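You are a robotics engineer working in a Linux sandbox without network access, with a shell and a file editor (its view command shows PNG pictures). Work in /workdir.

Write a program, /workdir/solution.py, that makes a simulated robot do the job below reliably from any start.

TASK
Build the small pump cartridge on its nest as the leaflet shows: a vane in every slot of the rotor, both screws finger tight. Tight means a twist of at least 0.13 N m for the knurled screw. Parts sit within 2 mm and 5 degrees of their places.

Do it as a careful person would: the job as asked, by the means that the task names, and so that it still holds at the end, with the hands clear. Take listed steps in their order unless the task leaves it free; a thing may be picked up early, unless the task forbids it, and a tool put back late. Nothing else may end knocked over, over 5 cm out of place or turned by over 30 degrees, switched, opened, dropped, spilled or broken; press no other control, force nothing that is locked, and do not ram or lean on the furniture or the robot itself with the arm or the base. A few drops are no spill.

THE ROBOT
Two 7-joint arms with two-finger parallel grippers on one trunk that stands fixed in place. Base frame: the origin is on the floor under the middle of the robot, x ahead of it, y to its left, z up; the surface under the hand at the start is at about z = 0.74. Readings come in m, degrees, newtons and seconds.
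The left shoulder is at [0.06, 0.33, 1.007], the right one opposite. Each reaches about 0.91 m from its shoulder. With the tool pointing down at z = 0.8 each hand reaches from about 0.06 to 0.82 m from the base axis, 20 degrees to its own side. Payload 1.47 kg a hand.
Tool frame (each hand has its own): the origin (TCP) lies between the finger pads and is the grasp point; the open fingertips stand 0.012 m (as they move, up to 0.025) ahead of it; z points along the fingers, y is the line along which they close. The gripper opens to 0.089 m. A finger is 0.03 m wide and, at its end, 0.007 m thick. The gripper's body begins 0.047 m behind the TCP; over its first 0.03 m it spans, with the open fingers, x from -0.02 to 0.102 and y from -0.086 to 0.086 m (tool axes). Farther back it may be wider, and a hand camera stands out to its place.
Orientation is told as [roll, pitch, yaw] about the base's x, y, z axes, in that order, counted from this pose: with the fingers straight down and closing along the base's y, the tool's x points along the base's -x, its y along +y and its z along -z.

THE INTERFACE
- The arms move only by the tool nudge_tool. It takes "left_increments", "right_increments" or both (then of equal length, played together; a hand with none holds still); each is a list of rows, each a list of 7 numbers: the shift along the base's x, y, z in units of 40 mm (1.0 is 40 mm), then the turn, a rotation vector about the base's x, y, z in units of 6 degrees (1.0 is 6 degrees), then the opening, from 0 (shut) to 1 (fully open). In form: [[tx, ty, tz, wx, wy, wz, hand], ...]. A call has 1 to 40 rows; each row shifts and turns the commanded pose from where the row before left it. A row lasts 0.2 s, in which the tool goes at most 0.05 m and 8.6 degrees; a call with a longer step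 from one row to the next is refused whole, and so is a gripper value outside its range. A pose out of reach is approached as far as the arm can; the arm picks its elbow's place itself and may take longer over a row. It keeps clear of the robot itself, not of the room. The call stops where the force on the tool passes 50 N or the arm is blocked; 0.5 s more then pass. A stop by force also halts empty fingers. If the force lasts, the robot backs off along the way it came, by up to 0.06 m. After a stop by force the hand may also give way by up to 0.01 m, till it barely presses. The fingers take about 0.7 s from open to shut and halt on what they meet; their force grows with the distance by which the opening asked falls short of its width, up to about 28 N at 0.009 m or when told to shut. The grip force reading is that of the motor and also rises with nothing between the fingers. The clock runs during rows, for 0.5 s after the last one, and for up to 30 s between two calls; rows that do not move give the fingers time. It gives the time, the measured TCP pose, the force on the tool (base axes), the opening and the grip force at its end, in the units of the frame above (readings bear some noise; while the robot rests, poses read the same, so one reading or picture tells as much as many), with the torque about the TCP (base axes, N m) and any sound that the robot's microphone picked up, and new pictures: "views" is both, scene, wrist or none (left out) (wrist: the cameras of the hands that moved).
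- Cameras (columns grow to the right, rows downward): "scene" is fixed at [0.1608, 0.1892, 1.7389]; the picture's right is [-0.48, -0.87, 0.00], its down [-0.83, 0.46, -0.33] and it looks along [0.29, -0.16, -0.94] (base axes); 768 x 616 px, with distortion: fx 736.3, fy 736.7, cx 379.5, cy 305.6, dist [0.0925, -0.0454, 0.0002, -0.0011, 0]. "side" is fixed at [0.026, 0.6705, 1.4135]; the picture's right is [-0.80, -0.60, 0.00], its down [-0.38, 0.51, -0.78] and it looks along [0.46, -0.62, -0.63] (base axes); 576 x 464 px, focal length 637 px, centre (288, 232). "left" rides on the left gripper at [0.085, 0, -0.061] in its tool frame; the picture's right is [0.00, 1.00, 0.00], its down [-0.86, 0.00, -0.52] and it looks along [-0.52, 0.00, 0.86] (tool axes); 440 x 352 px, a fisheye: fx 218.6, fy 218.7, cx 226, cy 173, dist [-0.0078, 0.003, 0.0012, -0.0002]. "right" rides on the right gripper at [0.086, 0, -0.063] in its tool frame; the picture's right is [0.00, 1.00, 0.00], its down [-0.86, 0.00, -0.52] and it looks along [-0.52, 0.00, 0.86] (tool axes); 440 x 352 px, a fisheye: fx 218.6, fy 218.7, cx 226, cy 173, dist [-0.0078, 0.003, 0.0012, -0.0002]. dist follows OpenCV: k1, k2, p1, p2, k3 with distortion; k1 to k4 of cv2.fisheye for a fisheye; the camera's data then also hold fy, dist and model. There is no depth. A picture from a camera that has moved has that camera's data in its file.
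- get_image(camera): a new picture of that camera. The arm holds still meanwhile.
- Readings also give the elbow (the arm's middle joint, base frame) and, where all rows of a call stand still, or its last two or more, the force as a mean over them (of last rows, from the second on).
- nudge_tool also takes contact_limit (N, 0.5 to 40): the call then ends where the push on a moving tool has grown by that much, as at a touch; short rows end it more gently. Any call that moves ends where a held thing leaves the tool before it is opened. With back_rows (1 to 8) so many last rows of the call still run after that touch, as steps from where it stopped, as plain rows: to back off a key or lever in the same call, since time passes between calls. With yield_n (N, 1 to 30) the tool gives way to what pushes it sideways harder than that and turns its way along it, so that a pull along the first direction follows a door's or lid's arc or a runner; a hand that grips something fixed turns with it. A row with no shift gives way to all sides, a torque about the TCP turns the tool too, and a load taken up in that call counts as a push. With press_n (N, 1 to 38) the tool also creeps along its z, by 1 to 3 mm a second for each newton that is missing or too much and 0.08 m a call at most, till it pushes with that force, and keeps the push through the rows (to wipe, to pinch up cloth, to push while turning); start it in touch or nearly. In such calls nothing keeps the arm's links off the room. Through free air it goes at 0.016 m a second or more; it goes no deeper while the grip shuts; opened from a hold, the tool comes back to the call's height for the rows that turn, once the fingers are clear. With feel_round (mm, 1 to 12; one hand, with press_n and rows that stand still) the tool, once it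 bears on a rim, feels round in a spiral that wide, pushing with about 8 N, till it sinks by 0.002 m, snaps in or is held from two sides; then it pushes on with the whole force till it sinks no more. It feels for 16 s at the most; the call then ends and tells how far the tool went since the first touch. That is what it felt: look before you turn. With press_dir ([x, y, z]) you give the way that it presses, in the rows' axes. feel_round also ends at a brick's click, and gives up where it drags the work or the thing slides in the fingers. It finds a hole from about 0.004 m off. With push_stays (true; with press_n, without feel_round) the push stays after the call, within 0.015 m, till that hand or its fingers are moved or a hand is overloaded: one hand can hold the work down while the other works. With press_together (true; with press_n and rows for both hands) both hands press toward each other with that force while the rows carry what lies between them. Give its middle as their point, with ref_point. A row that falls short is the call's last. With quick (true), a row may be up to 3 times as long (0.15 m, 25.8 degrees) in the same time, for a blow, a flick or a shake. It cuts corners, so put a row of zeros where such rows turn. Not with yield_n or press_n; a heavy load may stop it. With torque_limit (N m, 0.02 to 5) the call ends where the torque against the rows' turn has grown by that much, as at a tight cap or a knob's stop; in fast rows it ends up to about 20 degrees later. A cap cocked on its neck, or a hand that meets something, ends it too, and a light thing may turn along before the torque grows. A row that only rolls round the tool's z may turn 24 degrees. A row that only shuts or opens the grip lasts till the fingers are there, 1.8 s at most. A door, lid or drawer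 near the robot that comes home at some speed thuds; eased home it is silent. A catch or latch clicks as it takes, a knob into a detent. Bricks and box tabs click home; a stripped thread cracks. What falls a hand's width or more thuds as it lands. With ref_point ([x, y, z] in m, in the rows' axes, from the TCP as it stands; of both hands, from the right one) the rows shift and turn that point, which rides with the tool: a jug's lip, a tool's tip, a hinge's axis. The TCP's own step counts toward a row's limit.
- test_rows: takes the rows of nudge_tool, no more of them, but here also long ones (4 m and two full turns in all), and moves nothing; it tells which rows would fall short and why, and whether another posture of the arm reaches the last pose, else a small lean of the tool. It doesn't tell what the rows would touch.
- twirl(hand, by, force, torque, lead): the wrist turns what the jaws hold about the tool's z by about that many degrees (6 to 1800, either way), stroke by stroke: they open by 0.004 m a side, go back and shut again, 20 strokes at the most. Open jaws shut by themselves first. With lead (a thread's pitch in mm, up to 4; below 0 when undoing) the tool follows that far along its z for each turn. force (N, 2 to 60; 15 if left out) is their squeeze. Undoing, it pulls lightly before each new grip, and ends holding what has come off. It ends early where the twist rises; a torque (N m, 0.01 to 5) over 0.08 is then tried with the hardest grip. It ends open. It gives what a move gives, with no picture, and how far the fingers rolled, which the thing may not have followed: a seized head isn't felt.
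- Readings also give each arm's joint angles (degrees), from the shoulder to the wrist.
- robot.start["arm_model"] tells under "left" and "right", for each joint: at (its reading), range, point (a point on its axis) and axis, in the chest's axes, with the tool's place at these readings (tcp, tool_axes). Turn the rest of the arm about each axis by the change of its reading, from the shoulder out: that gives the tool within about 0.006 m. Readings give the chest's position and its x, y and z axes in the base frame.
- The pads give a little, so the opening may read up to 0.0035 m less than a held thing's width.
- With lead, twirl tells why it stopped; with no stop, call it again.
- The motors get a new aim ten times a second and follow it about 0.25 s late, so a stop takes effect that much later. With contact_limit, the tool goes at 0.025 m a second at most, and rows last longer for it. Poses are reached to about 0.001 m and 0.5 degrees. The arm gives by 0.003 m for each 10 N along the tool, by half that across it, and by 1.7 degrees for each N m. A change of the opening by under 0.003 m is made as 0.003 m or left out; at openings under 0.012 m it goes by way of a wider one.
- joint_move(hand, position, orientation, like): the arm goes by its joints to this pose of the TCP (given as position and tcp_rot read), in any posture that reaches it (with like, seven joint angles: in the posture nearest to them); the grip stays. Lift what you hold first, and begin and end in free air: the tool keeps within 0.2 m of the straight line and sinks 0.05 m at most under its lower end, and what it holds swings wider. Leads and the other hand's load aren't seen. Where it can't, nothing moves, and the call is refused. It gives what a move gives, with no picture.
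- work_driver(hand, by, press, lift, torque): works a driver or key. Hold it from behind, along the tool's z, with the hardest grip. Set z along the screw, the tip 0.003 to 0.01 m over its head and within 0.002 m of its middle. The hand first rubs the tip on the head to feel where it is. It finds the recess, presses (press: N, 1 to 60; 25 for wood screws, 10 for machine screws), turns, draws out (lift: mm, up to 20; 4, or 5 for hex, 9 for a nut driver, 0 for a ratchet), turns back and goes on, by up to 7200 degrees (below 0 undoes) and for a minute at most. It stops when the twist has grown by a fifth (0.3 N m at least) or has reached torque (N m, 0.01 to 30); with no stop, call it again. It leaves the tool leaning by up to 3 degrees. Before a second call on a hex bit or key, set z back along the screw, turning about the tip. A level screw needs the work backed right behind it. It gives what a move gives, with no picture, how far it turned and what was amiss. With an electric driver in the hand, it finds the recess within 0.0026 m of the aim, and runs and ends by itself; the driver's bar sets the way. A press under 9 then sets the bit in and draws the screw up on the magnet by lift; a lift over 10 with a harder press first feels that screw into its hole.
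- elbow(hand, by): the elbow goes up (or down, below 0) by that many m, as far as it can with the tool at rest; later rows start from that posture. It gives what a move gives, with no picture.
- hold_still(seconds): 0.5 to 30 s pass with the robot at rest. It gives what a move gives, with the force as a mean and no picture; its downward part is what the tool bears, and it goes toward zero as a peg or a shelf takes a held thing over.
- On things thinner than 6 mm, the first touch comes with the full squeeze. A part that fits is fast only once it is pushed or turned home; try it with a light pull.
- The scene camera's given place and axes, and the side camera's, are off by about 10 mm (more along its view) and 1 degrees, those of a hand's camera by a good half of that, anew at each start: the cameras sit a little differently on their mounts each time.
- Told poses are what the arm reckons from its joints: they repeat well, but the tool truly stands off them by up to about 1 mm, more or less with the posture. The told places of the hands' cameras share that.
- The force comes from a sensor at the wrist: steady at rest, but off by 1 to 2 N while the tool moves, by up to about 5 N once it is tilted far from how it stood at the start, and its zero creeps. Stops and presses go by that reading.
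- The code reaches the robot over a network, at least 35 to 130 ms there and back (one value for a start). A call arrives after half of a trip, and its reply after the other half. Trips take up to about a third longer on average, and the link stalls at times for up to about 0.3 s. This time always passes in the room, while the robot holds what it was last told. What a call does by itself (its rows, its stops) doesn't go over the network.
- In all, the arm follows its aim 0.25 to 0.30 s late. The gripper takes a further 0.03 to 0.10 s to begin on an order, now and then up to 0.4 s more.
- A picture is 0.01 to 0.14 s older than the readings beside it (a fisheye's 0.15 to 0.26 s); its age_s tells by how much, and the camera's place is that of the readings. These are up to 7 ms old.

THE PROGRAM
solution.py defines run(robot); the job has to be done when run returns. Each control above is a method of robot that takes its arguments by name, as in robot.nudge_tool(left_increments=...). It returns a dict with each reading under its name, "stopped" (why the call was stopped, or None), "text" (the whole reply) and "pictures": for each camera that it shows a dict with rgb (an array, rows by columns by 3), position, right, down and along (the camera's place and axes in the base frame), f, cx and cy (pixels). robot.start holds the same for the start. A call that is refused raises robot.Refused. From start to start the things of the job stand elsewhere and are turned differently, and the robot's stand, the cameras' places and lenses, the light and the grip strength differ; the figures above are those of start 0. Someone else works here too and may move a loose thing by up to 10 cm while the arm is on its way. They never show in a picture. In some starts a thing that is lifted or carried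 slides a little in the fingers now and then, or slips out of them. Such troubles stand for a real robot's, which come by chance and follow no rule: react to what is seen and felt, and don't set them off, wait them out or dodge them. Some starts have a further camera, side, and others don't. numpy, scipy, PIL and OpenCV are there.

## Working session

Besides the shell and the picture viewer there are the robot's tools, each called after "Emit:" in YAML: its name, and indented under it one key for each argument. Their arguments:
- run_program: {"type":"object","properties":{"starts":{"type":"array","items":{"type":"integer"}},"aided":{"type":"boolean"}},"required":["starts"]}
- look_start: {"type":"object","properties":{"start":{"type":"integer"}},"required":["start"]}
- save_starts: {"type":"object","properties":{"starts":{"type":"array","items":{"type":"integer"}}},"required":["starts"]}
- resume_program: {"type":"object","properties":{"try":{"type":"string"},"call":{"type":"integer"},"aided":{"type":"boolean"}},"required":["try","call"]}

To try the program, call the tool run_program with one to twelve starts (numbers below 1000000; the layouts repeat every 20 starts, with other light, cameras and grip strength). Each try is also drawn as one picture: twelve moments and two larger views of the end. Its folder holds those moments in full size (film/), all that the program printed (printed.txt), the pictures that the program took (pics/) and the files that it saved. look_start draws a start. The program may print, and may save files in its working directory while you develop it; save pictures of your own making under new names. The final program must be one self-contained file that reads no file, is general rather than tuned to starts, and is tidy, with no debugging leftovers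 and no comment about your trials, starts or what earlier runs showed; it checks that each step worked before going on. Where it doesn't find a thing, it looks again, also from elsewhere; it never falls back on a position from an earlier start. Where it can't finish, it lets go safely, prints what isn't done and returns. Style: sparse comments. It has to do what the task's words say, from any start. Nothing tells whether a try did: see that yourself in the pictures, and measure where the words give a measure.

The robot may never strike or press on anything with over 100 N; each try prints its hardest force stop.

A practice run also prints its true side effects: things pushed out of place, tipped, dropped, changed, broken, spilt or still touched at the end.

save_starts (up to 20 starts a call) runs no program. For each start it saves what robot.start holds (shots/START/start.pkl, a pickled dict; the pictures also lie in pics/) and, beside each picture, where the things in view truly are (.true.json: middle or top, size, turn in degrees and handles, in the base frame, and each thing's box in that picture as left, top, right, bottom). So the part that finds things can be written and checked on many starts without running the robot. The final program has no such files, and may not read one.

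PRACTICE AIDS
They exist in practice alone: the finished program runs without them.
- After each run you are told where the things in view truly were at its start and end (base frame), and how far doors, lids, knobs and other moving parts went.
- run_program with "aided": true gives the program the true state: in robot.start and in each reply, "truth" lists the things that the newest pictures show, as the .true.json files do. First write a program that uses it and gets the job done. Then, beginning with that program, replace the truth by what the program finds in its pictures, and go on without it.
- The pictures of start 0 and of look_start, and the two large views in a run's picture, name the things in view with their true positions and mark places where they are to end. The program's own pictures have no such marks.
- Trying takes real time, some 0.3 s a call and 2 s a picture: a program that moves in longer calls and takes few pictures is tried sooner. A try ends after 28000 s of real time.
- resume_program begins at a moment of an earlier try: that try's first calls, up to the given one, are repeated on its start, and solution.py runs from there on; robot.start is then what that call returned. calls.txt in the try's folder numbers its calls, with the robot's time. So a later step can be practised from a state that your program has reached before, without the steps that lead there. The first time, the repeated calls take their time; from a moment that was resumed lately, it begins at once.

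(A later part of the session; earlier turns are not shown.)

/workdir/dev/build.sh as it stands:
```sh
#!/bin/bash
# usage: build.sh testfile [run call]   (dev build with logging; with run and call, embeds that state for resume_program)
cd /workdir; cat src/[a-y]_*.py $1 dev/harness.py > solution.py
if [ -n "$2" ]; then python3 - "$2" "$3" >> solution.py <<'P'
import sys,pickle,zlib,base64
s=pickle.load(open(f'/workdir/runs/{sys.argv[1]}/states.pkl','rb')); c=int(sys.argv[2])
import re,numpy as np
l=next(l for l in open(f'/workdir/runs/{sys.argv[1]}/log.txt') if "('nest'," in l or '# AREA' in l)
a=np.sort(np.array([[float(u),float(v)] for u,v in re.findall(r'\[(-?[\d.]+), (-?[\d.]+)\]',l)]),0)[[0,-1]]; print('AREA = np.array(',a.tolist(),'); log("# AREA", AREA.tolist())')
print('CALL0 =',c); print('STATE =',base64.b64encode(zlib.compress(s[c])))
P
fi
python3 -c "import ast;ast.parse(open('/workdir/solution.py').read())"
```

```bash
cd /workdir; sed -n 1,400p src/e_cell.py
```

```text
# ---------------------------------------------------------------- the cell

TRAYS = {"vane tray": ((38, 88), 13), "pin tray": ((78, 25), 23)}
BENCH_CENTRE, BENCH_REACH = (570, 70), (280, 500)
LEVEL = (0.05, 0.02, 0.02)
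SEEN = 0.45


def near_yaw(pose, like, period):
    return flat(*pose[:3, 3], yaw_of(like) + wrap(yaw_of(pose) - yaw_of(like), period))


class Cell:
    def __init__(self, robot):
        self.robot = robot
        self.arms = [Arm(robot, "left"), Arm(robot, "right")]
        self.large = [Thing(name) for name in ("nest", "plate", "ring", "rotor", "cover", "vane tray", "pin tray")]
        self.nest, self.plate, self.ring, self.rotor, self.cover, self.vane_tray, self.pin_tray = self.large
        self.vanes = [Thing("vane", pocket, self.vane_tray) for pocket in VANE_POCKETS]
        self.dowels = [Thing("dowel", pocket, self.pin_tray) for pocket in DOWEL_POCKETS]
        self.screws = [Thing("screw", pocket, self.pin_tray) for pocket in SCREW_POCKETS]
        self.things = self.large + self.vanes + self.dowels + self.screws
        self.active, self.inspected, self.fitted, self.origin, self.area = None, [], [], None, None

    # ------------------------------------------------------------ getting about

    def placed(self):
        return [thing for thing in self.things if not thing.lost and thing.parent not in self.arms]

    def posts(self, *without):
        return np.array([post for thing in self.placed() if thing not in without for post in thing.posts()])

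    def park(self, arm):
        arm.swing(flat(arm.shoulder[0] + 190, arm.shoulder[1] + arm.sign * 290, 1000, 180))
        if arm is self.active:
            self.active = None

    def use(self, arm):
        if self.active not in (None, arm):
            self.park(self.active)
        self.active = arm
        if arm.nest is not None:
            self.nest.put(arm.nest)

    def nearest(self, pose, enough=40):
        """Takes the arm that reaches a pose the better; if both do it well enough, the one at work."""
        self.use(max(self.arms, key=lambda arm: min(arm.slack(pose), enough) + (arm is self.active)))
        return self.active

    def travel(self, arm, goal, opening=None):
        if not arm.load and (arm.twisted() or arm.aim[2, 3] > HIGH + 50):
            arm.swing(goal)
        for _ in range(2):
            if self.cross(arm, goal, opening):
                return
            log("STOP short", arm.miss(goal), arm.joints)
            arm.swing(goal)
        raise Trouble(f"the {arm.side} hand did not get where it was sent")

    def cross(self, arm, goal, opening):
        """Up, across clear of everything, and down."""
        points = hand_points(*sorted((arm.width, opening or arm.width)))[::3]
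        if arm.load:
            points = np.vstack([points, apply(arm.load.local, arm.load.kind.hull[::3])])
        posts, pose, height = self.posts(), arm.aim, min(arm.aim[2, 3], goal[2, 3])
        for row in np.array(arm.rows_to([goal], 12)):
            pose = frame(pose[:3, 3] + 40 * row[:3], turn(6 * row[3:6]) @ pose[:3, :3])
            at = apply(pose, points)
            beside, above = gaps(at, posts)
            lowest = min(above[beside < 22].min(initial=1e3), at[:, 2].min() - TABLE - 26)
            height = max(height, pose[2, 3] + (18 if arm.load else 10) - lowest)
        first, last = (shifted(p, UP * max(0, height - p[2, 3])) for p in (arm.aim, goal))
        rows = arm.rows_to([first, last, goal], 25 if arm.load else 40)
        if opening:
            for row in rows[len(arm.rows_to([first], 40)):]:
                row[6] = opening / OPEN
            arm.opening = opening
        stopped = arm.send(rows + arm.still(3))
        if not stopped and max(arm.miss(goal)) > 2:
            stopped = arm.go(goal, speed=20, rest=3)
        return not stopped and max(arm.miss(goal)) < 2.5

    # ------------------------------------------------------------ looking

    def survey(self):
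        view = View(self.robot.get_image(camera="scene")["pictures"]["scene"])
        options = [search_blue(view, *TRAYS[thing.name], BENCH_CENTRE, BENCH_REACH) if thing.name in TRAYS
                   else search(view, thing.kind.shape, BENCH_CENTRE, BENCH_REACH, 1.6, count=4) for thing in self.large]
        best = max((choice for choice in itertools.product(*options)
                    if all(apart(a[1], b[1]) > 45 for a, b in itertools.combinations(choice, 2))),
                   key=lambda choice: sum(score for score, _ in choice))
        for thing, (_, pose) in zip(self.large, best):
            thing.put(pose)
        self.orient_pin_tray(view)
        log([(t.name, round(s, 2), t.pose[:2, 3].round().tolist(), round(yaw_of(t.pose))) for t, (s, p) in zip(self.large, best)])

    def orient_pin_tray(self, view):
        """The end with the black screw heads is the darker one."""
        def brightness(pose):
            heads = np.vstack([apply(pose @ pocket, arc(4, 70, 8)[:, :3]) for pocket in SCREW_POCKETS])
            return view.sample(view.project(heads)[None]).max(2).mean()
        log("pin tray ends", brightness(self.pin_tray.pose), brightness(self.pin_tray.pose @ flat(yaw=180)))
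        self.pin_tray.put(min((self.pin_tray.pose @ flat(yaw=yaw) for yaw in (0, 180)), key=brightness))

    def calibrate(self, arm):
        """Finds how the hand's camera sits on its mount, and the nest, from looks all round it."""
        self.use(arm)
        nest = self.nest.pose
        views, seen = [], []
        for winding, height, back, aside in ((180, 160, 30, 0), (270, 120, 0, 50), (330, 140, 0, -40), (225, 110, 0, -50),
                                             (130, 110, 10, 50), (80, 120, 60, 0), (35, 130, 0, 0)):
            heading = arm.heading(nest)
            spot = flat(*nest[:2, 3], TABLE + height, heading) @ flat(-back, aside)
            while arm.slack(spot) < 25:
                spot = shifted(spot, -polar(5, heading))
            spot = flat(*spot[:3, 3], arm.heading(spot) + arm.sign * winding)
            if arm.aim[2, 3] > HIGH + 50:
                arm.swing(spot)
            arm.go(spot, rest=3)
            view = arm.look()
            _, guess = max((search(view, NEST, nest[:2, 3], 50, 1.4, TABLE + dz, yaw_of(nest) + np.arange(-8, 9, 2))[0]
                            for dz in range(-28, 29, 4)), key=lambda f: f[0])
            pose, share = fit([view], NEST, guess, (5, 5, 5, 1, 1, 2))
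            if share > SEEN:
                views.append(view)
                seen.append(pose)
        if len(views) < 4:
            raise Lost(f"the {arm.side} camera does not find the nest")
        nest = flat(*np.mean([pose[:2, 3] for pose in seen], 0), TABLE, yaw_of(seen[0]))

        def locate(x, k):
            wobble = twist(x[9 + 6 * k:15 + 6 * k]) if len(x) > 9 else np.eye(4)
            return inverse(views[k].hand @ wobble @ arm.mount @ twist(x[:6])) @ nest @ flat(x[6], x[7], 0, x[8])

        def misfit(x):
            return np.concatenate([0.02 * x[:6]] + [untwist(inverse(locate(x, k)) @ inverse(view.pose) @ pose)
                                                    for k, (view, pose) in enumerate(zip(views, seen))])

        start = np.r_[least_squares(misfit, np.zeros(9), loss="soft_l1").x, np.zeros(6 * len(views))]
        x, share = refine([(view, NEST, lambda x, k=k: locate(x, k)) for k, view in enumerate(views)],
                          [30] * 3 + [3] * 3 + [30, 30, 10] + ([0.5] * 3 + [0.12] * 3) * len(views), (3, 2, 1.5, 1.5), start)
        arm.mount = arm.mount @ twist(x[:6])
        arm.nest = nest @ flat(x[6], x[7], 0, x[8])
        correction = arm.nest[:3, 3] - self.nest.pose[:3, 3]
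        for thing in self.large:
            thing.put(shifted(thing.pose, correction))
        self.nest.put(arm.nest)
        self.area = np.sort([thing.pose[:2, 3] for thing in self.large], 0)[[0, -1]]
        log("mount", x[:6], "nest", untwist(self.nest.pose)[[0, 1, 5]], round(share, 2), x[9:].reshape(-1, 6).std(0))

    def set_up(self):
        for last in (False, True):
            for arm in self.arms:
                self.park(arm)
            try:
                self.survey()
                for arm in self.arms[::-1]:
                    self.calibrate(arm)
                return
            except Lost:
                if last:
                    raise

    def measure(self, view, thing, leeway=1.0, turning=2.0):
        """Corrects the pose of a thing that is about where it is thought to be; tells how much of it was seen."""
        radii = (2, 1.5, 1.5) if leeway < 1 else (3, 2, 1.5, 1.5) if leeway < 2 else (4, 3, 2, 1.5, 1.5)
        pose, share = fit([view], thing.kind.shape, thing.pose, (leeway, leeway, *LEVEL, turning), radii)
        log("measure", thing.name, round(share, 2), untwist(inverse(thing.pose) @ pose)[[0, 1, 5]], untwist(inverse(self.nest.pose) @ pose)[[0, 1, 5]] if thing in self.fitted else "")
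        if share > SEEN:
            thing.put(flat(*pose[:2, 3], thing.pose[2, 3], yaw_of(pose)), thing.parent)
        return share

    def locate(self, views, thing, reach, centre=None):
        """Finds a large thing that stands on the bench."""
        centre, shape = thing.pose[:2, 3] if centre is None else centre, thing.kind.shape
        view = min(views, key=lambda view: np.linalg.norm(view.project((*centre, TABLE)) - view.centre + (0, 70)))
        guesses = (search_blue(view, *TRAYS[thing.name], centre, reach, count=1) if thing.name in TRAYS
                   else search(view, shape, centre, reach, 1.0 if reach < 60 else 1.3, count=3))
        fits = [fit(views, shape, guess, (3, 3, *LEVEL, 3)) for _, guess in guesses + [(0, thing.pose)] * (len(views) > 1)
                if all(apart(guess, other.pose) > 30 for other in self.large if other is not thing)]
        pose, share = max(fits, key=lambda f: f[1], default=(thing.pose, 0))
        pose = near_yaw(shifted(pose, UP * (TABLE - pose[2, 3])), thing.pose, shape.period)
        log("locate", thing.name, [round(g[0], 2) for g in guesses], [round(f[1], 2) for f in fits], untwist(inverse(thing.pose) @ pose)[[0, 1, 5]])
        if share > 0.5:
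            thing.put(pose)
        return share > 0.5

    def overlook(self, pose, winding=180, height=140, beyond=45):
        """A look from above with a hand's camera."""
        arm = self.nearest(pose)
        heading = arm.heading(pose)
        spot = flat(*pose[:2, 3], TABLE + height, heading + arm.sign * winding) @ flat(beyond)
        while arm.slack(spot) < 20:
            spot = shifted(spot, -polar(5, heading))
        self.travel(arm, spot, OPEN)
        return arm.look()

    def inspect(self, thing):
        """Looks for a large thing round its last place, from several sides if need be."""
        places = [(thing.pose, winding) for winding in (180, 90, 270)]
        if thing.name in TRAYS:
            places += [(flat(*place), 180) for place in self.grid(200, (0, 60))]
        for place, winding in places:
            if self.locate([self.overlook(place, winding)], thing, 130, place[:2, 3]):
                self.inspected.append(thing)
                return
        raise (Stuck if thing.name in TRAYS else Lost)(f"the {thing.name} is not to be seen")

    def on_bench(self, part):
        return part in self.large and part.pose[2, 3] < TABLE + 1 and lean_of(part.pose) < 1

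    def spot(self, view, part, wary):
        """A last look at a part before it is gripped."""
        if self.on_bench(part):
            return self.locate([view], part, 40)
        if part.parent:
            return self.measure(view, part.parent, 3, 3) > SEEN and (self.measure(view, part, 0.7) > 0.35 or not wary)
        view.posts = self.posts(part)
        pose, score = fit_loose([view], part.kind.outline, part.pose, (1.5, 1.5, 0.02, 0.02, 0.02, 3))
        log("spot", round(score, 2), untwist(pose @ inverse(part.pose))[5].round(1), apply(pose, part.kind.outline.middle) - apply(part.pose, part.kind.outline.middle))
        if score > SEEN:
            part.put(pose)
        return True

    def slot_brightness(self, slot):
        """The inside of a slot against the ring, seen from across the rotor, where an empty one is black."""
        arm, way = self.nearest(shifted(slot, UP * 80), 25), bearing(slot[:3, 3] - self.rotor.pose[:3, 3])
        eye = flat(*slot[:2, 3], TABLE + 120, way) @ flat(-80)
        self.travel(arm, next(hand for hand in (eye @ flat(yaw=yaw) @ flat(*-arm.mount[:2, 3]) for yaw in (0, 30, -30, 55, -55))
                              if arm.reaches(hand, -math.inf)), OPEN)
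        view = arm.look()
        self.measure(view, self.rotor)
        inside = flat(*self.rotor.pose[:3, 3], way + wrap(yaw_of(self.rotor.pose) - way, 36))
        inside, ring = (np.median(view.sample(view.project(apply(inside, points))[None]).mean(2))
                        for points in (block((19.5, 25), (-0.4, 0.4), (24, 24), (6, 2, 1)), arc(37, 24, 20, span=(-50, 50))[:, :3]))
        log("slot", round(float(inside)), round(float(ring)), round(float(inside / ring), 2))
        return inside / ring

    def in_hand(self, view, part):
        if part not in self.large:
            return
        local = inverse(view.pose) @ view.hand @ flat(*part.local[:3, 3] + UP * part.kind.height / 2)
        rest = flat(z=-part.kind.height / 2) @ frame(rotation=part.local[:3, :3])
        sights = [(view, part.kind.shape, lambda x: local @ twist(x) @ rest)]
        x, share = max((refine(sights, (0.04, 1, 4, 0.3, 2, 3), (4, 3, 2, 1.5, 1.5), (0, 0, -drop, 0, 0, 0))
                        for drop in (0, 3, 6, 9, 12)), key=lambda f: f[1])
        if share > 0.4:
            part.local = inverse(view.hand) @ view.pose @ local @ twist(x) @ rest
        log("held", part.name, round(share, 2), x, "y", part.local[1, 3].round(2))

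    # ------------------------------------------------------------ handling

    def seats(self, part):
        """The free places for a part."""
        yaw = yaw_of(self.plate.local)
        if part is self.plate:
            return [Seat(self.nest, flat(0, 0, PLATE_TOP - 21.1, half), 45) for half in (0, 180)]
        if part is self.ring:
            return [Seat(self.nest, flat(0, 0, PLATE_TOP, yaw + half), 44) for half in (0, 180)]
        if part is self.cover:
            return [Seat(self.nest, flat(0, 0, RING_TOP, yaw + half), 20) for half in (0, 180)]
        if part is self.rotor:
            return [Seat(self.nest, flat(0, 0, PLATE_TOP, slot), 24, TABLE + RING_TOP) for slot in range(0, 360, 36)]
        if part.name == "vane":
            seats = [Seat(self.rotor, flat(*polar(VANE_CIRCLE, slot), slot + half), 24, TABLE + RING_TOP)
                     for slot in range(0, 360, 36) for half in (0, 180)]
        else:
            host, angles, z, entry = ((self.plate, DOWEL_ANGLES, 12.1, 9) if part.name == "dowel"
                                      else (self.cover, SCREW_ANGLES, -24, 36))
            seats = [Seat(host, flat(*polar(HOLE_CIRCLE, angle)[:2], z, spin), entry)
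                     for angle in angles for spin in range(0, 360, 30)]
        return [seat for seat in seats
                if all(apart(seat.pose, other.pose) > 6 for other in self.fitted if other.name == part.name)]

    def pockets(self, part):
        """The free pockets for a part in its tray."""
        tray, places = {"vane": (self.vane_tray, VANE_POCKETS), "dowel": (self.pin_tray, DOWEL_POCKETS),
                        "screw": (self.pin_tray, SCREW_POCKETS)}.get(part.name, (None, []))
        return [Seat(tray, place, tray.kind.height - 5) for place in places
                if all(apart(other.local, place) > 6 for other in self.things if other.parent is tray and other is not part)]

    def grid(self, step, margin):
        """Places all over the part of the bench where the things were set out."""
        spans = (self.area + np.outer((-1, 1), margin)).T
        return block(*spans, (TABLE, TABLE), [int(np.ptp(span) / step) + 2 for span in spans] + [1])

    def spots(self, part, arm):
        """Roomy places on the bench for an arm to put a part, the best first, each with an arm that can take it on."""
        def slack(arm, point):
            return arm.slack(flat(*point[:2], TABLE + 120)) if np.hypot(*(point - arm.shoulder)[:2]) > 330 else 0

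        takers = sorted(self.arms, key=lambda taker: -slack(taker, self.nest.pose[:3, 3]))
        takers = takers[:1 + (slack(takers[1], self.nest.pose[:3, 3]) > 15)]
        places = self.grid(45, (-25, 230))
        room = gaps(places, self.posts(part))[0].min(1)
        for k in np.argsort(0.15 * np.hypot(*(places - part.pose[:3, 3]).T[:2]) - np.minimum(room, 130)):
            if room[k] > sum(part.kind.bodies[0][2:5]) + 35 and slack(arm, places[k]) > 35:
                yield from ((taker, places[k]) for taker in takers if slack(taker, places[k]) > 35)

    def stands(self, part):
        return [Seat(None, flat(*place, yaw), 0) for arm in self.arms
                for _, place in itertools.islice(self.spots(part, arm), 5) for yaw in range(0, 360, 30)]

    def berths(self, part, arm):
        """Places for a part as it lies, turned so that a hand has room to upend it."""
        points, posts = hand_points(10, 40), self.posts(part)
        for (taker, place), side in itertools.product(self.spots(part, arm), (90, -90)):
            way = taker.heading(flat(*place)) + side
            hand = low_hand(place + UP * 4, polar(1, way), 10)
            if taker.reaches(hand) and self.room(apply(hand, points), posts) > 10:
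                for half in (0,) if part.name == "screw" else (0, 180):
                    rotation = turn(UP * (way + half - bearing(part.pose[:3, 2]))) @ part.pose[:3, :3]
                    yield Seat(None, resting(part.kind, rotation, *place[:2], TABLE), 0)

    def ways(self, part):
        """Grasps and the places that they can serve: first its seat, then steps on the way there."""
        lean = lean_of(part.pose)
        if self.on_bench(part) or part not in self.large and lean < 10:
            yield upright_grasps(part), self.seats(part)
        if part in self.large:
            yield upright_grasps(part), self.stands(part)
        elif not part.parent:
            if abs(lean - 88) < 10:
                yield upending_grasps(part), self.stands(part) if part.name == "vane" else self.seats(part)
            yield lifting_grasps(part), [seat for arm in self.arms for seat in itertools.islice(self.berths(part, arm), 8)]

    @property
    def back(self):
        """Where the free bench ends; the leaflet leans behind it."""
        return self.area[1, 0] + 90

    def room(self, points, posts):
        """The clearance of a hand from things and from the leaflet."""
        return min(clearance(points, posts), self.back - (points[:, 0] - 0.45 * (points[:, 2] - TABLE)).max())

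    def plan(self, part):
        """The best arm, grasp and seat for a part."""
        posts, shapes = self.posts(part), functools.cache(hand_points)
        for grasps, seats in self.ways(part):
            best = (math.inf, None)
            for grasp in sorted(grasps, key=lambda grasp: grasp.cost):
                if grasp.cost > best[0] - 3:
                    break
                pick, points = grasp.part @ grasp.hand, shapes(grasp.width, grasp.opening)
                arms = [arm for arm in self.arms if arm.reaches(pick) and arm.reaches(shifted(pick, UP * 80), 4)]
                room = self.room(apply(pick, points), posts) if arms else 0
                if room < 1:
                    continue
                cost = grasp.cost + 40 / room + sum(8 for miss in part.misses if np.abs(miss - pick).max() < 2)
                for seat in seats:
                    place = seat.pose @ grasp.hand
                    place = shifted(place, UP * max(0, seat.floor + 2 - lowest_finger(place, grasp.width)))
                    able = [arm for arm in arms if arm.reaches(place) and arm.reaches(shifted(place, UP * 60), 4)]
                    if not able or cost > best[0]:
                        continue
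                    space = self.room(apply(place, points), posts)
                    for arm in able if space > 1 else ():
                        total = (cost + 20 / space + 60 / min(arm.slack(pick), arm.slack(place))
                                 + 2 * (arm is not self.active) + abs(arm.winding(pick) - arm.winding(place)) / 120)
                        if seat.host is self.rotor:
                            total += self.slot_span(seat.pose)[1] - RING_BORE[1]
                        if total < best[0]:
                            best = (total, (arm, grasp, seat))
                            log_note = (arm.side, round(float(total), 1), 'w', grasp.width, 'lean', round(lean_of(pick)), round(lean_of(place)), 'room', round(float(room), 1), round(float(space), 1), 'wind', round(arm.winding(pick)), round(arm.winding(place)), seat.host and seat.host.name, seat.pose[:2, 3].round().tolist())
            if best[1]:
                log("plan", part.name, log_note)
                return best[1]
        raise Cramped(f"no hand can bring the {part.name} to its place")

    def slot_span(self, pose):
        """From the rotor's middle through a vane's place: the direction, and how far it is to the ring."""
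        way = polar(1, bearing(pose[:3, 3] - self.rotor.pose[:3, 3]))
        bore = inverse(self.ring.pose @ flat(yaw=135))
        start, step = apply(bore, self.rotor.pose[:3, 3])[:2] / RING_BORE, (bore[:3, :3] @ way)[:2] / RING_BORE
        return way, max(np.roots([step @ step, 2 * start @ step, start @ start - 1]).real)

    def pick(self, part):
        kind = part.kind
        if part.parent and part.parent not in self.inspected:
            self.inspect(part.parent)
        for attempt in range(5):
            arm, grasp, seat = self.plan(part)
            self.use(arm)
            part.put(grasp.part, part.parent)
            goal = part.pose @ grasp.hand
            way = part.pose[:3, 2] if part in self.large else UP
            depth = (part.hull @ way).max() - apply(goal, (0, 0, -fingertip(grasp.width))) @ way
            depth = max(depth, part.hull[:, 2].max() - lowest_finger(goal, grasp.width))
            self.travel(arm, shifted(goal, way * (depth + 25)), grasp.opening)
            if not self.spot(arm.look(), part, not attempt):
                self.inspect(part.parent or part)
                continue
            change = untwist(inverse(grasp.part) @ part.pose)
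            if np.linalg.norm(change[:3]) < 6 and np.linalg.norm(change[3:]) < 6:
                break
        else:
            raise Lost(f"the {part.name} is not where it was seen")
        goal = part.pose @ grasp.hand
```

```bash
cd /workdir; sed -n 400,800p src/e_cell.py; cat src/f_run.py dev/harness.py
```

```text
        goal = part.pose @ grasp.hand
        part.misses.append(goal)
        over = shifted(goal, way * (depth + 5))
        arm.go(over, speed=15, rest=1)
        if grasp.opening - grasp.width < 8:
            arm.settle(over, 0.5)
        on_floor = lowest_finger(goal, grasp.width) < part.hull[:, 2].min() + 2
        touched = not arm.push(goal, 2 if on_floor else 3, 4)
        if touched and arm.pose[2, 3] > goal[2, 3] + (1.8 if on_floor else 2.5):
            raise Lost(f"the fingers met something at the {part.name}")
        if on_floor and (touched or arm.go(shifted(arm.aim, -UP * 4), speed=1, contact_limit=2.5)):
            log("floor", touched, arm.pose[2, 3] - goal[2, 3], arm.force)
            goal = shifted(goal, UP * (arm.pose[2, 3] - goal[2, 3]))
        arm.grip(0, 2)
        log("grip", round(arm.width, 1), arm.force, untwist(inverse(goal) @ arm.pose))
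        if not max(grasp.width - 3.5, 2) < arm.width < grasp.width + 2:
            arm.grip(grasp.opening)
            raise Lost(f"the {part.name} is not in the fingers")
        part.misses.pop()
        self.origin = Seat(part.parent, part.local, part.parent.kind.height - 5 if part.parent else 0)
        part.local, part.parent = twist(untwist(inverse(arm.pose) @ goal) * (1, 0, 1, 0, 1, 0)) @ inverse(grasp.hand), arm
        arm.load, arm.grasped, arm.gape = part, arm.width, grasp.opening
        arm.rise(self.origin.entry + 12, 6, 2)
        if part in self.large:
            self.in_hand(arm.look(), part)
        return arm, seat

    def mouth(self, view, part, seat):
        """Where a part has to be aimed, going by a fresh look at what takes it."""
        if seat.host not in (None, self.nest):
            self.measure(view, seat.host)
        pose = seat.pose
        if seat.floor > TABLE:
            self.measure(view, self.ring)
            if part is self.rotor:
                return flat(*self.ring.pose[:2, 3], pose[2, 3], yaw_of(pose))
            way, span = self.slot_span(pose)
            return shifted(pose, way * (min((SLOT_ROOT + span) / 2, VANE_CIRCLE + 0.8) - VANE_CIRCLE))
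        return pose

    def gauge(self, arm, part, seat):
        """Touches the flat beside a hole, to learn how far the part hangs out of the fingers."""
        beside = shifted(seat.pose, UP * seat.entry + 0.3 * (seat.host.pose - seat.pose)[:3, 3] * (1, 1, 0))
        arm.go(shifted(beside, UP * 14) @ inverse(part.local), speed=10)
        arm.push(shifted(beside, -UP * 4) @ inverse(part.local), 1.5, 4)
        log("gauge", part.pose[2, 3] - beside[2, 3])
        part.put(shifted(part.pose, UP * (beside[2, 3] - 0.3 - part.pose[2, 3])), arm)
        arm.rise(6)

    def insert(self, arm, part, seat):
        """Brings a held part into its seat, as deep as the fingers can go."""
        def hand(pose, height):
            return shifted(pose, UP * height) @ inverse(part.local)

        self.travel(arm, hand(seat.pose, seat.entry + 14))
        for attempt in range(4):
            view = arm.look()
            self.in_hand(view, part)
            mouth = self.mouth(view, part, seat)
            if seat.host is self.plate:
                self.gauge(arm, part, seat)
            depth = max(seat.floor + 1 - lowest_finger(hand(mouth, 0), arm.width), 0)
            end = hand(mouth, depth or 3)[2, 3]
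            leeway = 12 if part.name == "screw" or seat.host in (None, self.pin_tray) else 2.5
            over = hand(mouth, seat.entry + 2)
            if arm.push(over, 3, 4):
                arm.settle(over)
            log("over", untwist(inverse(mouth) @ part.pose)[[0, 1, 2, 5]], arm.force)
            if part is self.rotor and arm.push(hand(mouth, seat.entry - 2), 1, 9):
                mouth = seat.pose
            if arm.push(hand(mouth, max(seat.entry - 5, depth or 3)), 1, 9):
                arm.lower(end, 2, 8)
            log("down", attempt, untwist(inverse(mouth) @ part.pose)[[0, 1, 2, 5]], arm.force)
            if attempt and arm.pose[2, 3] > end + leeway:
                arm.feel(2 + attempt)
                log("felt", untwist(inverse(mouth) @ part.pose)[[0, 1, 2, 5]], arm.force)
            if arm.pose[2, 3] < end + leeway:
                break
            arm.rise(hand(mouth, seat.entry + 14)[2, 3] - arm.pose[2, 3], 6, 0)
            arm.go(hand(seat.pose, seat.entry + 14), speed=6, rest=3)
        else:
            raise Stuck(f"the {part.name} does not go in")
        if seat.host is self.rotor:
            self.root_vane(arm, part)
        elif seat.host is self.nest and part is not self.rotor and not attempt:
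            arm.settle(hand(seat.pose, part.pose[2, 3] - seat.pose[2, 3]))
        if not depth:
            arm.lower(hand(mouth, -2)[2, 3], 1.5, 5)
        log("seated", untwist(inverse(seat.pose) @ part.pose)[[0, 1, 2, 5]], arm.force)

    def root_vane(self, arm, vane):
        """Turns the rotor true by the vane, and slides the vane to the root of its slot."""
        middle = flat(*self.rotor.pose[:2, 3])
        way = self.slot_span(vane.pose)[0]
        error = wrap(bearing(way) - yaw_of(self.nest.pose), 36)
        if abs(error) > 1.5:
            steps = [middle @ flat(yaw=-error * share) @ inverse(middle) for share in (0.25, 0.5, 0.75, 1)]
            arm.go(*[step @ arm.aim for step in steps], speed=1.5, contact_limit=8)
            self.rotor.put(middle @ flat(yaw=-wrap(yaw_of(self.rotor.local), 36)) @ inverse(middle) @ self.rotor.pose, self.nest)
            log("turned", error, arm.force)
            way = self.slot_span(vane.pose)[0]
        if self.slot_span(vane.pose)[1] > VANE_CIRCLE + 7:
            log("root from", apart(vane.pose, self.rotor.pose), "camera outside" if arm.pose[:3, 0] @ way < 0 else "camera inside")
            arm.go(shifted(arm.aim, -5 * way), speed=0.7, contact_limit=3)
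            log("root at", apart(vane.pose, self.rotor.pose), arm.force @ way)

    def tamp(self, arm):
        """Presses on the rotor with the fingers shut, and tells whether all under them is flush with it."""
        arm.grip(0)
        arm.lower(arm.pose[2, 3] - lowest_finger(arm.pose, 0) + TABLE + RING_TOP - 2, 1.5, 10)
        return lowest_finger(arm.pose, 0) < TABLE + RING_TOP + 2

    def release(self, arm, part, seat):
        arm.load = None
        arm.grip(arm.gape, 2)
        part.local, part.parent = seat.local, seat.host
        depth = part.hull[:, 2].max() - lowest_finger(arm.pose, arm.width)
        if seat.floor > TABLE:
            depth = part.kind.height - part.kind.tip
            arm.grip(0)
            if arm.width > 2:
                log("stuck", arm.width)
                arm.grip(arm.gape)
                arm.rise(depth + 8)
                if not self.tamp(arm):
                    raise Lost(f"the {part.name} sticks out")
            arm.opening = arm.gape
        arm.rise(depth + 25, 10, 3)

    def verify(self, arm, part):
        if part.name in ("vane", "screw"):
            return
        view, seat = arm.look(), part.pose
        if part is self.rotor:
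            part.put(search(view, ROTOR, seat[:2, 3], 1, 0.7, seat[2, 3], yaw_of(seat) + np.arange(-18, 18, 2))[0][1], self.nest)
        if self.measure(view, part) < SEEN and part in self.large or apart(part.pose, seat) > 2.5:
            raise Lost(f"the {part.name} does not sit right")
        if part.name == "dowel":
            self.measure(view, self.plate)

    def advance(self, part):
        """Takes a part to its seat, or a step on the way there."""
        arm, seat = self.pick(part)
        try:
            self.insert(arm, part, seat)
        except Stuck as trouble:
            log("TROUBLE", trouble)
            seat = self.origin
            self.insert(arm, part, seat)
        self.release(arm, part, seat)
        if seat.host is None:
            part.lost = True
        elif seat is not self.origin:
            self.fitted.append(part)
            self.verify(arm, part)
        log("truth", told_truth(self.robot, part.pose))

    def lose(self, part):
        """Lets go of what may be left in the fingers, and backs off."""
        arm = self.active
        if arm.load:
            arm.load = None
            arm.grip(arm.gape, 8)
        part.put(part.pose)
        part.lost = True
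        if part in self.fitted:
            self.fitted.remove(part)

    def build(self, part):
        for _ in range(16):
            try:
                if part.lost:
                    self.hunt(part)
                if part not in self.fitted:
                    self.advance(part)
                if part in self.fitted:
                    return
            except Lost as trouble:
                log("TROUBLE", trouble)
                self.lose(part)
            except Cramped:
                if part.parent or part in self.large:
                    raise
                self.drag(part)
        raise Stuck(f"the {part.name} could not be fitted")

    def build_all(self, parts):
        """Fits parts of a kind; one that cannot be got at waits until the others are out of the way."""
        waiting, failures = [part for part in parts if part not in self.fitted], 0
        while waiting:
            part = waiting.pop(0)
            try:
                self.build(part)
                failures = 0
            except Stuck as trouble:
                log("TROUBLE postponed", trouble)
                waiting.append(part)
                failures += 1
                if failures >= len(waiting) or self.active.load:
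                    raise

    def tighten(self, screw):
        """Runs a screw down until it is tight; the height of its head tells that it has gone all the way."""
        arm = self.nearest(shifted(screw.pose, UP * 100), 25)

        def hand(tip):
            return flat(*screw.pose[:2, 3], TABLE + tip + fingertip(0), arm.heading(screw.pose) + 180)

        def twirl(by):
            self.travel(arm, hand(SCREW_TOP + 16), screw.kind.opening)
            if not arm.push(hand(SCREW_TOP - 8.5), 3, 4):
                raise Trouble("the fingers met something at a screw")
            stopped = arm.twirl(by, TIGHT)
            log("twirl", arm.reply["fingers rolled"], stopped)
            arm.grip(screw.kind.opening)
            arm.rise(22, 10)
            return stopped or ""

        for _ in range(3):
            tight = any("torque asked" in twirl(1080) for _ in range(4))
            self.travel(arm, hand(SCREW_TOP + 14), 0.001)
            arm.go(hand(SCREW_TOP - 5), speed=1, contact_limit=3)
            head = arm.pose[2, 3] - fingertip(0) - TABLE
            log("head top", head)
            arm.rise(12)
            if tight and abs(head - SCREW_TOP) < 1.5:
                return
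            if tight:
                twirl(-540)
        raise Trouble("a screw does not get tight")

    # ------------------------------------------------------------ parts that have fallen

    def way_out(self, part):
        """The arm, the hand on top of a part, and the shift that takes the part where it has the most room."""
        hull, posts, points = part.hull, self.posts(part), hand_points(0, 0)
        walls, top = posts[posts[:, 6] > hull[:, 2].min() + 2], hull[hull[:, 2] > hull[:, 2].max() - 1.5].mean(0)

        def gap(shift):
            return np.maximum(*gaps(hull + shift, walls)).min()

        def room(hand, shift=0):
            return min(self.room(apply(hand, points) + shift, posts), 5)

        shifts = [(min(gaps(hull + shift, walls)[0].min(), 35) - 0.05 * np.hypot(*(top + shift)[:2] - self.area.mean(0)), shift)
                  for shift in (polar(length, way) for length in (20, 40, 60) for way in range(0, 360, 10))
                  if all(gap(shift * share) > min(gap(0), 1) - 0.6 for share in np.linspace(0, 1, 13))]
        hands = [(0.15 * abs(tilt) + 0.2 * abs(x) + 0.5 * abs(y), pads(*top, closing, tilt, 0) @ flat(-x, y))
                 for closing in range(0, 360, 15) for y in (0, -4, 4) for sign in (-1, 1)
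                 for tilt, x in sign * np.array([(0, 3), (0, 9), (0, 12), (10, 13), (22, 13), (7, -12), (15, -12)])]
        hands = [(3 * room(hand) - cost + min(arm.slack(hand), 60) / 30 + (arm is self.active), arm, hand)
                 for cost, hand in hands for arm in self.arms if arm.reaches(hand) and room(hand) > 1]
        options = [(merit + gain, arm, hand, shift) for merit, arm, hand in hands for gain, shift in shifts]
        for _, arm, hand, shift in sorted(options, key=lambda option: -option[0])[:3000]:
            if arm.reaches(shifted(hand, shift)) and all(room(hand, shift * share / 8) > 1 for share in range(1, 9)):
                log("way out", arm.side, shift, "room", room(hand), "lean", lean_of(hand), "at", apply(inverse(hand), top))
                return arm, hand, shift
        raise Stuck(f"no hand can get at the {part.name}")

    def drag(self, part):
        """Draws a part out of a tight place, under the tips of the shut fingers."""
        arm, hand, shift = self.way_out(part)
        self.use(arm)
        self.travel(arm, shifted(hand, UP * 25), 0.001)
        arm.go(shifted(hand, UP * 6), speed=8, rest=1)
        if arm.go(shifted(hand, -UP * 4), speed=1, contact_limit=2.5):
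            log("touch", arm.pose[2, 3] - hand[2, 3], arm.force)
            arm.rise(-1.6)
            log("press", arm.pose[2, 3] - hand[2, 3], arm.force)
            arm.go(shifted(arm.aim, shift), speed=3, contact_limit=12)
            log("dragged", (arm.pose - hand)[:3, 3], arm.force)
        arm.rise(25)
        part.lost = True

    def recognise(self, views, part, centre, reach):
        """The poses that a part may have near a place, each with its score and its seat if it is in one."""
        kind, shape, posts = part.kind, part.kind.outline, self.posts()
        for view in views:
            for thing in self.placed():
                view.posts = self.posts(thing)
                view.discount(thing.kind.outline, thing.pose)
            view.posts = posts
        stack = Stack(views, centre[:2, 3], reach, 1.5 if part in self.large else 1.0)
        heights = ground(stack.grid.reshape(-1, 3), posts).reshape(stack.grid.shape[:2]).round(1)
        level, leaning = RESTS.get(part.name, DISC_RESTS)
        guesses = []
        for height in np.unique(heights):
            top = cv2.erode((heights == height).astype(np.uint8), np.ones((int(9 / stack.step),) * 2))
            for rest in level + leaning if top.any() else ():
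                overhang = 7 if rest in level else 7 + max(shape.radius, kind.height / 2)
                allowed = cv2.dilate(top, np.ones((2 * int(overhang / stack.step) + 1,) * 2)) > 0
                period = shape.period if not any(rest) else 180 if rest in level and 90 in rest else 360
                rotation = turn((rest[0], 0, 0)) @ turn(UP * rest[1])
                poses = stack.search(shape, resting(kind, rotation, 0, 0, height), period, allowed,
                                     *((3, 24) if rest in level and part not in self.large else (8, 8)))
                guesses += [(*fit_loose(views, shape, pose, HELD, (2.5,)), rest in level) for pose in poses
                            if part in self.large or np.maximum(*gaps(apply(pose, kind.hull), posts)).min() > -4]
        found = []
        for guess, _, is_level in sorted(guesses, key=lambda guess: -guess[1])[:30]:
            if part in self.large and not is_level:
                guess = fit_loose(views, shape, guess, FREE)[0]
                guess = max((guess @ flat(yaw=spin) for spin in range(0, shape.period, 4)),
                            key=lambda pose: evidence(views, shape, pose))
            for (spread, credit), slide in itertools.product(((FREE, 0.9), (HELD, 1.0))[:1 + is_level],
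                                                             (-2.5, 2.5) if part.name == "dowel" else (0,)):
                pose, score = fit_loose(views, shape, guess @ flat(z=slide), spread)
                if pose[0, 3] < self.back and (part in self.large or can_rest(apply(pose, kind.hull), posts)):
                    found.append((credit * score, pose, None))
        seats = [] if part.name == "vane" else self.seats(part)
        for seat in self.pockets(part) + seats[::1 if part in self.large else 12]:
            if apart(seat.pose, centre) < 1.4 * reach:
                spins = range(-18, 18, 6) if part is self.rotor else (0,)
                pose, score = max((fit_loose(views, shape, seat.pose @ flat(yaw=spin), (0.7, 0.7, *LEVEL, 2))
                                   for spin in spins), key=lambda f: f[1])
                found.append((1.1 * score, pose, seat))
        found = [(score - 0.04 * sum(np.linalg.norm(apply(pose, shape.middle) - at) < 3 for at in part.sighted), pose, seat)
                 for score, pose, seat in found]
        return sorted(found, key=lambda f: -f[0])

    def look_for(self, part, centre, reach, windings):
        stand = flat(*np.clip(centre[:2, 3], *(self.area + ((-40, -150), (10, 150)))), TABLE)
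        if self.active and self.active.winding(self.active.pose) > 180:
            windings = windings[::-1]
        views = [self.overlook(stand, winding, 125, 10) for winding in windings]
        for thing in self.large[1:]:
            if self.on_bench(thing) and not thing.lost and apart(thing.pose, centre) < reach + thing.kind.shape.radius:
                self.locate(views, thing, 30)
        found = self.recognise(views, part, centre, reach)
        log("look_for", centre[:2, 3], [(round(s, 2), (apply(p, part.kind.outline.middle) - UP * TABLE).round().tolist(), round(lean_of(p)), bool(t)) for s, p, t in found[:3]])
        return found

    def slot_taken(self, vane):
        """The slot into which a vane has fallen by itself, if it has."""
        seat = min(self.seats(vane), key=lambda seat: apart(seat.pose, vane.pose))
        if apart(seat.pose, vane.pose) > 20 or self.slot_brightness(seat.pose) < 0.37:
            return None
        arm, way = self.active, bearing(seat.pose[:3, 3] - self.rotor.pose[:3, 3])
        self.travel(arm, min((pads(*self.rotor.pose[:3, 3] + polar(12, way) + UP * 40, way + side, 0, 0) for side in (90, -90)),
                             key=lambda hand: abs(arm.winding(hand) - 180)), 0.001)
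        flush = self.tamp(arm)
        log("slot taken", flush, lowest_finger(arm.pose, 0) - TABLE)
        arm.rise(30, 10)
        return seat if flush else None

    def sighting(self, part, centre, doubts):
        """The best guess at a part near a place; what is doubtful gets a closer look, once."""
        middle = frame(part.kind.outline.middle)
        found, earlier = self.look_for(part, centre, 125, (45, 135, 225, 315)), len(doubts)
        if not found or found[0][0] < 0.6:
            if part.name == "vane" and apart(centre, part.pose) < 20 and (seat := self.slot_taken(part)):
                return 1.0, seat.pose, seat
            for score, pose, _ in found:
                if score > 0.3 and len(doubts) < earlier + 3 and all(apart(pose @ middle, other) > 15 for other in doubts):
                    doubts.append(pose @ middle)
            found = [f for doubt in doubts[earlier:] for f in self.look_for(part, doubt, 30, (30, 100, 180, 260, 330))]
        return max(found, key=lambda f: f[0], default=(0, None, None))

    def hunt(self, part):
        """Finds a part round the place where it was last, or else anywhere on the bench."""
        last, doubts = part.pose @ frame(part.kind.outline.middle), []
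        best = (min(0.32 + 0.025 * len(part.sighted), 0.42), None, None)
        for centre in [last] + sorted((flat(*place) for place in self.grid(200, (0, 60))), key=lambda pose: apart(pose, last)):
            best = max(best, self.sighting(part, centre, doubts), key=lambda f: f[0])
            if best[0] > 0.42:
                break
        _, pose, seat = best
        if pose is None:
            raise Stuck(f"the {part.name} is nowhere to be seen")
        part.sighted.append(apply(pose, part.kind.outline.middle))
        part.put(pose, seat and seat.host)
        part.put(max(end_for_end(part), key=lambda pose: pose[2, 2]), part.parent)
        part.lost = False
        if seat and seat.host.name not in TRAYS:
            self.fitted.append(part)
        log("found", [(t["centre"], t["yaw"], t["tilt"]) for t in self.robot.last.get("truth", []) if part.name in t["name"] and np.hypot(*(1000 * np.array(t["centre"][:2]) - apply(part.pose, part.kind.outline.middle)[:2])) < 12])


# ---------------------------------------------------------------- the job

def let_go(cell):
    """Sets down what is still held, and takes the hands away."""
    arm = cell.active
    if arm and arm.load:
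        part = arm.load
        arm.load = None
        _, place = next(cell.spots(part, arm), (None, None))
        if place is not None:
            cell.travel(arm, shifted(arm.aim, place + UP * 40 - part.pose[:3, 3]))
        arm.lower(arm.aim[2, 3] + TABLE - 3 - part.hull[:, 2].min(), 3, 4)
        arm.grip(arm.gape, 4)
    if arm:
        cell.park(arm)


def run(robot):
    cell = Cell(robot)
    steps = [("find the parts", cell.set_up),
             ("fit the port plate", lambda: cell.build(cell.plate)),
             ("fit the dowels", lambda: cell.build_all(cell.dowels)),
             ("fit the ring", lambda: cell.build(cell.ring)),
             ("fit the rotor", lambda: cell.build(cell.rotor)),
             ("fit the vanes", lambda: cell.build_all(cell.vanes)),
             ("fit the cover", lambda: cell.build(cell.cover)),
             ("put in the screws", lambda: cell.build_all(cell.screws)),
             ("tighten the screws", lambda: [cell.tighten(screw) for screw in cell.screws + cell.screws[:1]])]
    try:
        while steps:
            steps[0][1]()
            steps.pop(0)
        print("The cartridge is built and both screws are tight.")
    except (Trouble, robot.Refused) as trouble:
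        log("TROUBLE stopped", trouble)
        print(f"Stopped: {trouble}. Not done: {', '.join(name for name, _ in steps)}.")
    try:
        let_go(cell)
    except (Trouble, robot.Refused) as trouble:
        print(f"The hands may not be clear: {trouble}.")


# ==== dev harness
import pickle as _pk, traceback as _tb, time as _tm, base64 as _b64, zlib as _zl
class _Log:
    def __init__(s, r):
        s._r = r; s.start = r.start; s.Refused = r.Refused; s.log = [('start', {}, s._pack(r.start))]; s.last = r.start; s.states = {}
    def _pack(s, rep):
        out = dict(rep)
        out['pictures'] = {c: {**p, 'rgb': cv2.imencode('.png', np.asarray(p['rgb']))[1].tobytes()} for c, p in (rep.get('pictures') or {}).items()}
        return out
    def __getattr__(s, name):
        f = getattr(s._r, name)
        def call(**kw):
            if len(s.log) > globals().get('MAXCALLS', 1500): raise RuntimeError('dev cap on calls')
            rep = f(**kw)
            s.last = rep
            s.log.append((name, kw, s._pack(rep)))
            if rep.get('stopped') and 'as was asked' not in rep['stopped'] and 'sank' not in rep['stopped']: log('   STOP', rep['stopped'])
            return rep
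        return call
def told_truth(r, pose):
    ts = [t for t in (r.last.get('truth') or []) if np.hypot(*(1000 * np.array(t['centre'][:2]) - pose[:2, 3])) < 8]
    return [(t['name'].split()[-1], t['centre'], t['yaw'], t['tilt']) for t in ts]
class _P(_pk.Pickler):
    def persistent_id(s, o):
        if isinstance(o, _Log): return 'robot'
        if isinstance(o, Kind): return 'kind:' + o.name
        if isinstance(o, type) and o.__name__ in ('Cell', 'Arm', 'Thing', 'Seat'): return 'class:' + o.__name__
        if isinstance(o, dict) and 'text' in o: return 'reply'
    def reducer_override(s, o):
        if type(o).__name__ in ('Cell', 'Arm', 'Thing', 'Seat'): return object.__new__, (type(o),), o.__dict__
        return NotImplemented
def snapshot(cell):
    import io; f = io.BytesIO(); _P(f).dump(cell); return f.getvalue()
def restore(robot, blob):
    import io
    class U(_pk.Unpickler):
        def persistent_load(s, i):
            return robot if i == 'robot' else robot.start if i == 'reply' else KINDS[i[5:]] if i.startswith('kind:') else globals()[i[6:]]
    return U(io.BytesIO(blob)).load()
def resumed(robot):
    c = restore(robot, _zl.decompress(_b64.b64decode(STATE)))
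    for t in c.things: t.__dict__.setdefault('lost', False); t.__dict__.setdefault('misses', []); t.__dict__.setdefault('sighted', [])
    for a in c.arms: a.__dict__.setdefault('gape', 14); a.__dict__.setdefault('joints', np.array(robot.start.get(a.side + '_joint angles', [0] * 7), float))
    if not hasattr(c, 'area'): c.area = AREA
    return c
_lines = []; _robot = None
def log(*a):
    import io; f = io.StringIO(); print(f'{(len(_robot.log) - 1 + globals().get("CALL0", 0)) if _robot else 0:4d}', *a, file=f); _lines.append(f.getvalue())
def _checkpoint(name):
    f = getattr(Cell, name)
    def g(self, *a, **k):
        _robot.states[len(_robot.log) - 1 + globals().get("CALL0", 0)] = snapshot(self); log('#', name, *[getattr(x, 'name', '') for x in a], 't', _robot.last.get('time'))
        return f(self, *a, **k)
    setattr(Cell, name, g)
for _n in ('advance', 'hunt', 'tighten'):
    if hasattr(Cell, _n): _checkpoint(_n)
_run = run
def run(robot):
    global _robot
    r = _robot = _Log(robot); t0 = _tm.time(); np.set_printoptions(suppress=True, linewidth=200, precision=2)
    try: _run(r)
    except Exception: log(_tb.format_exc()); print(_tb.format_exc()[-600:])
    finally:
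        _pk.dump(r.log, open('log.pkl', 'wb')); _pk.dump(r.states, open('states.pkl', 'wb')); open('log.txt', 'w').write(''.join(_lines))
        print(''.join(l[:110].rstrip() + '\n' for l in _lines if 'TROUBLE' in l or 'STOP' in l and 'twist' not in l)[-700:], 'real', round(_tm.time() - t0), 'cpu', round(_tm.process_time()))
```

```bash
cd /workdir; echo "MAXCALLS = 1500" > dev/full.py; bash dev/build.sh dev/full.py; wc -l solution.py; for r in runs/018_*; do tail -n 1 $r/log.txt | cut -c1-60; done
```

```text
1779 solution.py
 499 swing right [-56. -25.  -1. 136.  -0.  70. -56.] 0.6
 715 swing right [-56. -25.  -1. 136.  -0.  70. -56.] 1.0
 525 swing right [-56. -25.  -1. 136.  -0.  69. -56.] 1.6
 340 swing right [-56. -25.  -1. 136.  -0.  70. -56.] 0.8
 428 swing right [-56. -25.  -1. 136.  -0.  69. -57.] 0.6
 465 swing right [-56. -25.  -1. 136.  -0.  69. -56.] 0.9
 485 swing right [-56. -25.  -1. 136.  -0.  69. -56.] 0.4
 447 swing left [-56. -26.  -1. 136.  -0.  69. -56.] 0.8
 675 swing right [-56. -25.  -1. 136.  -0.  70. -57.] 0.9
 469 swing right [-56. -25.  -1. 136.  -0.  69. -57.] 1.0
 494 swing right [-56. -25.  -1. 136.  -0.  70. -57.] 1.0
 527 swing right [-56. -25.  -1. 136.  -1.  69. -56.] 0.7
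```

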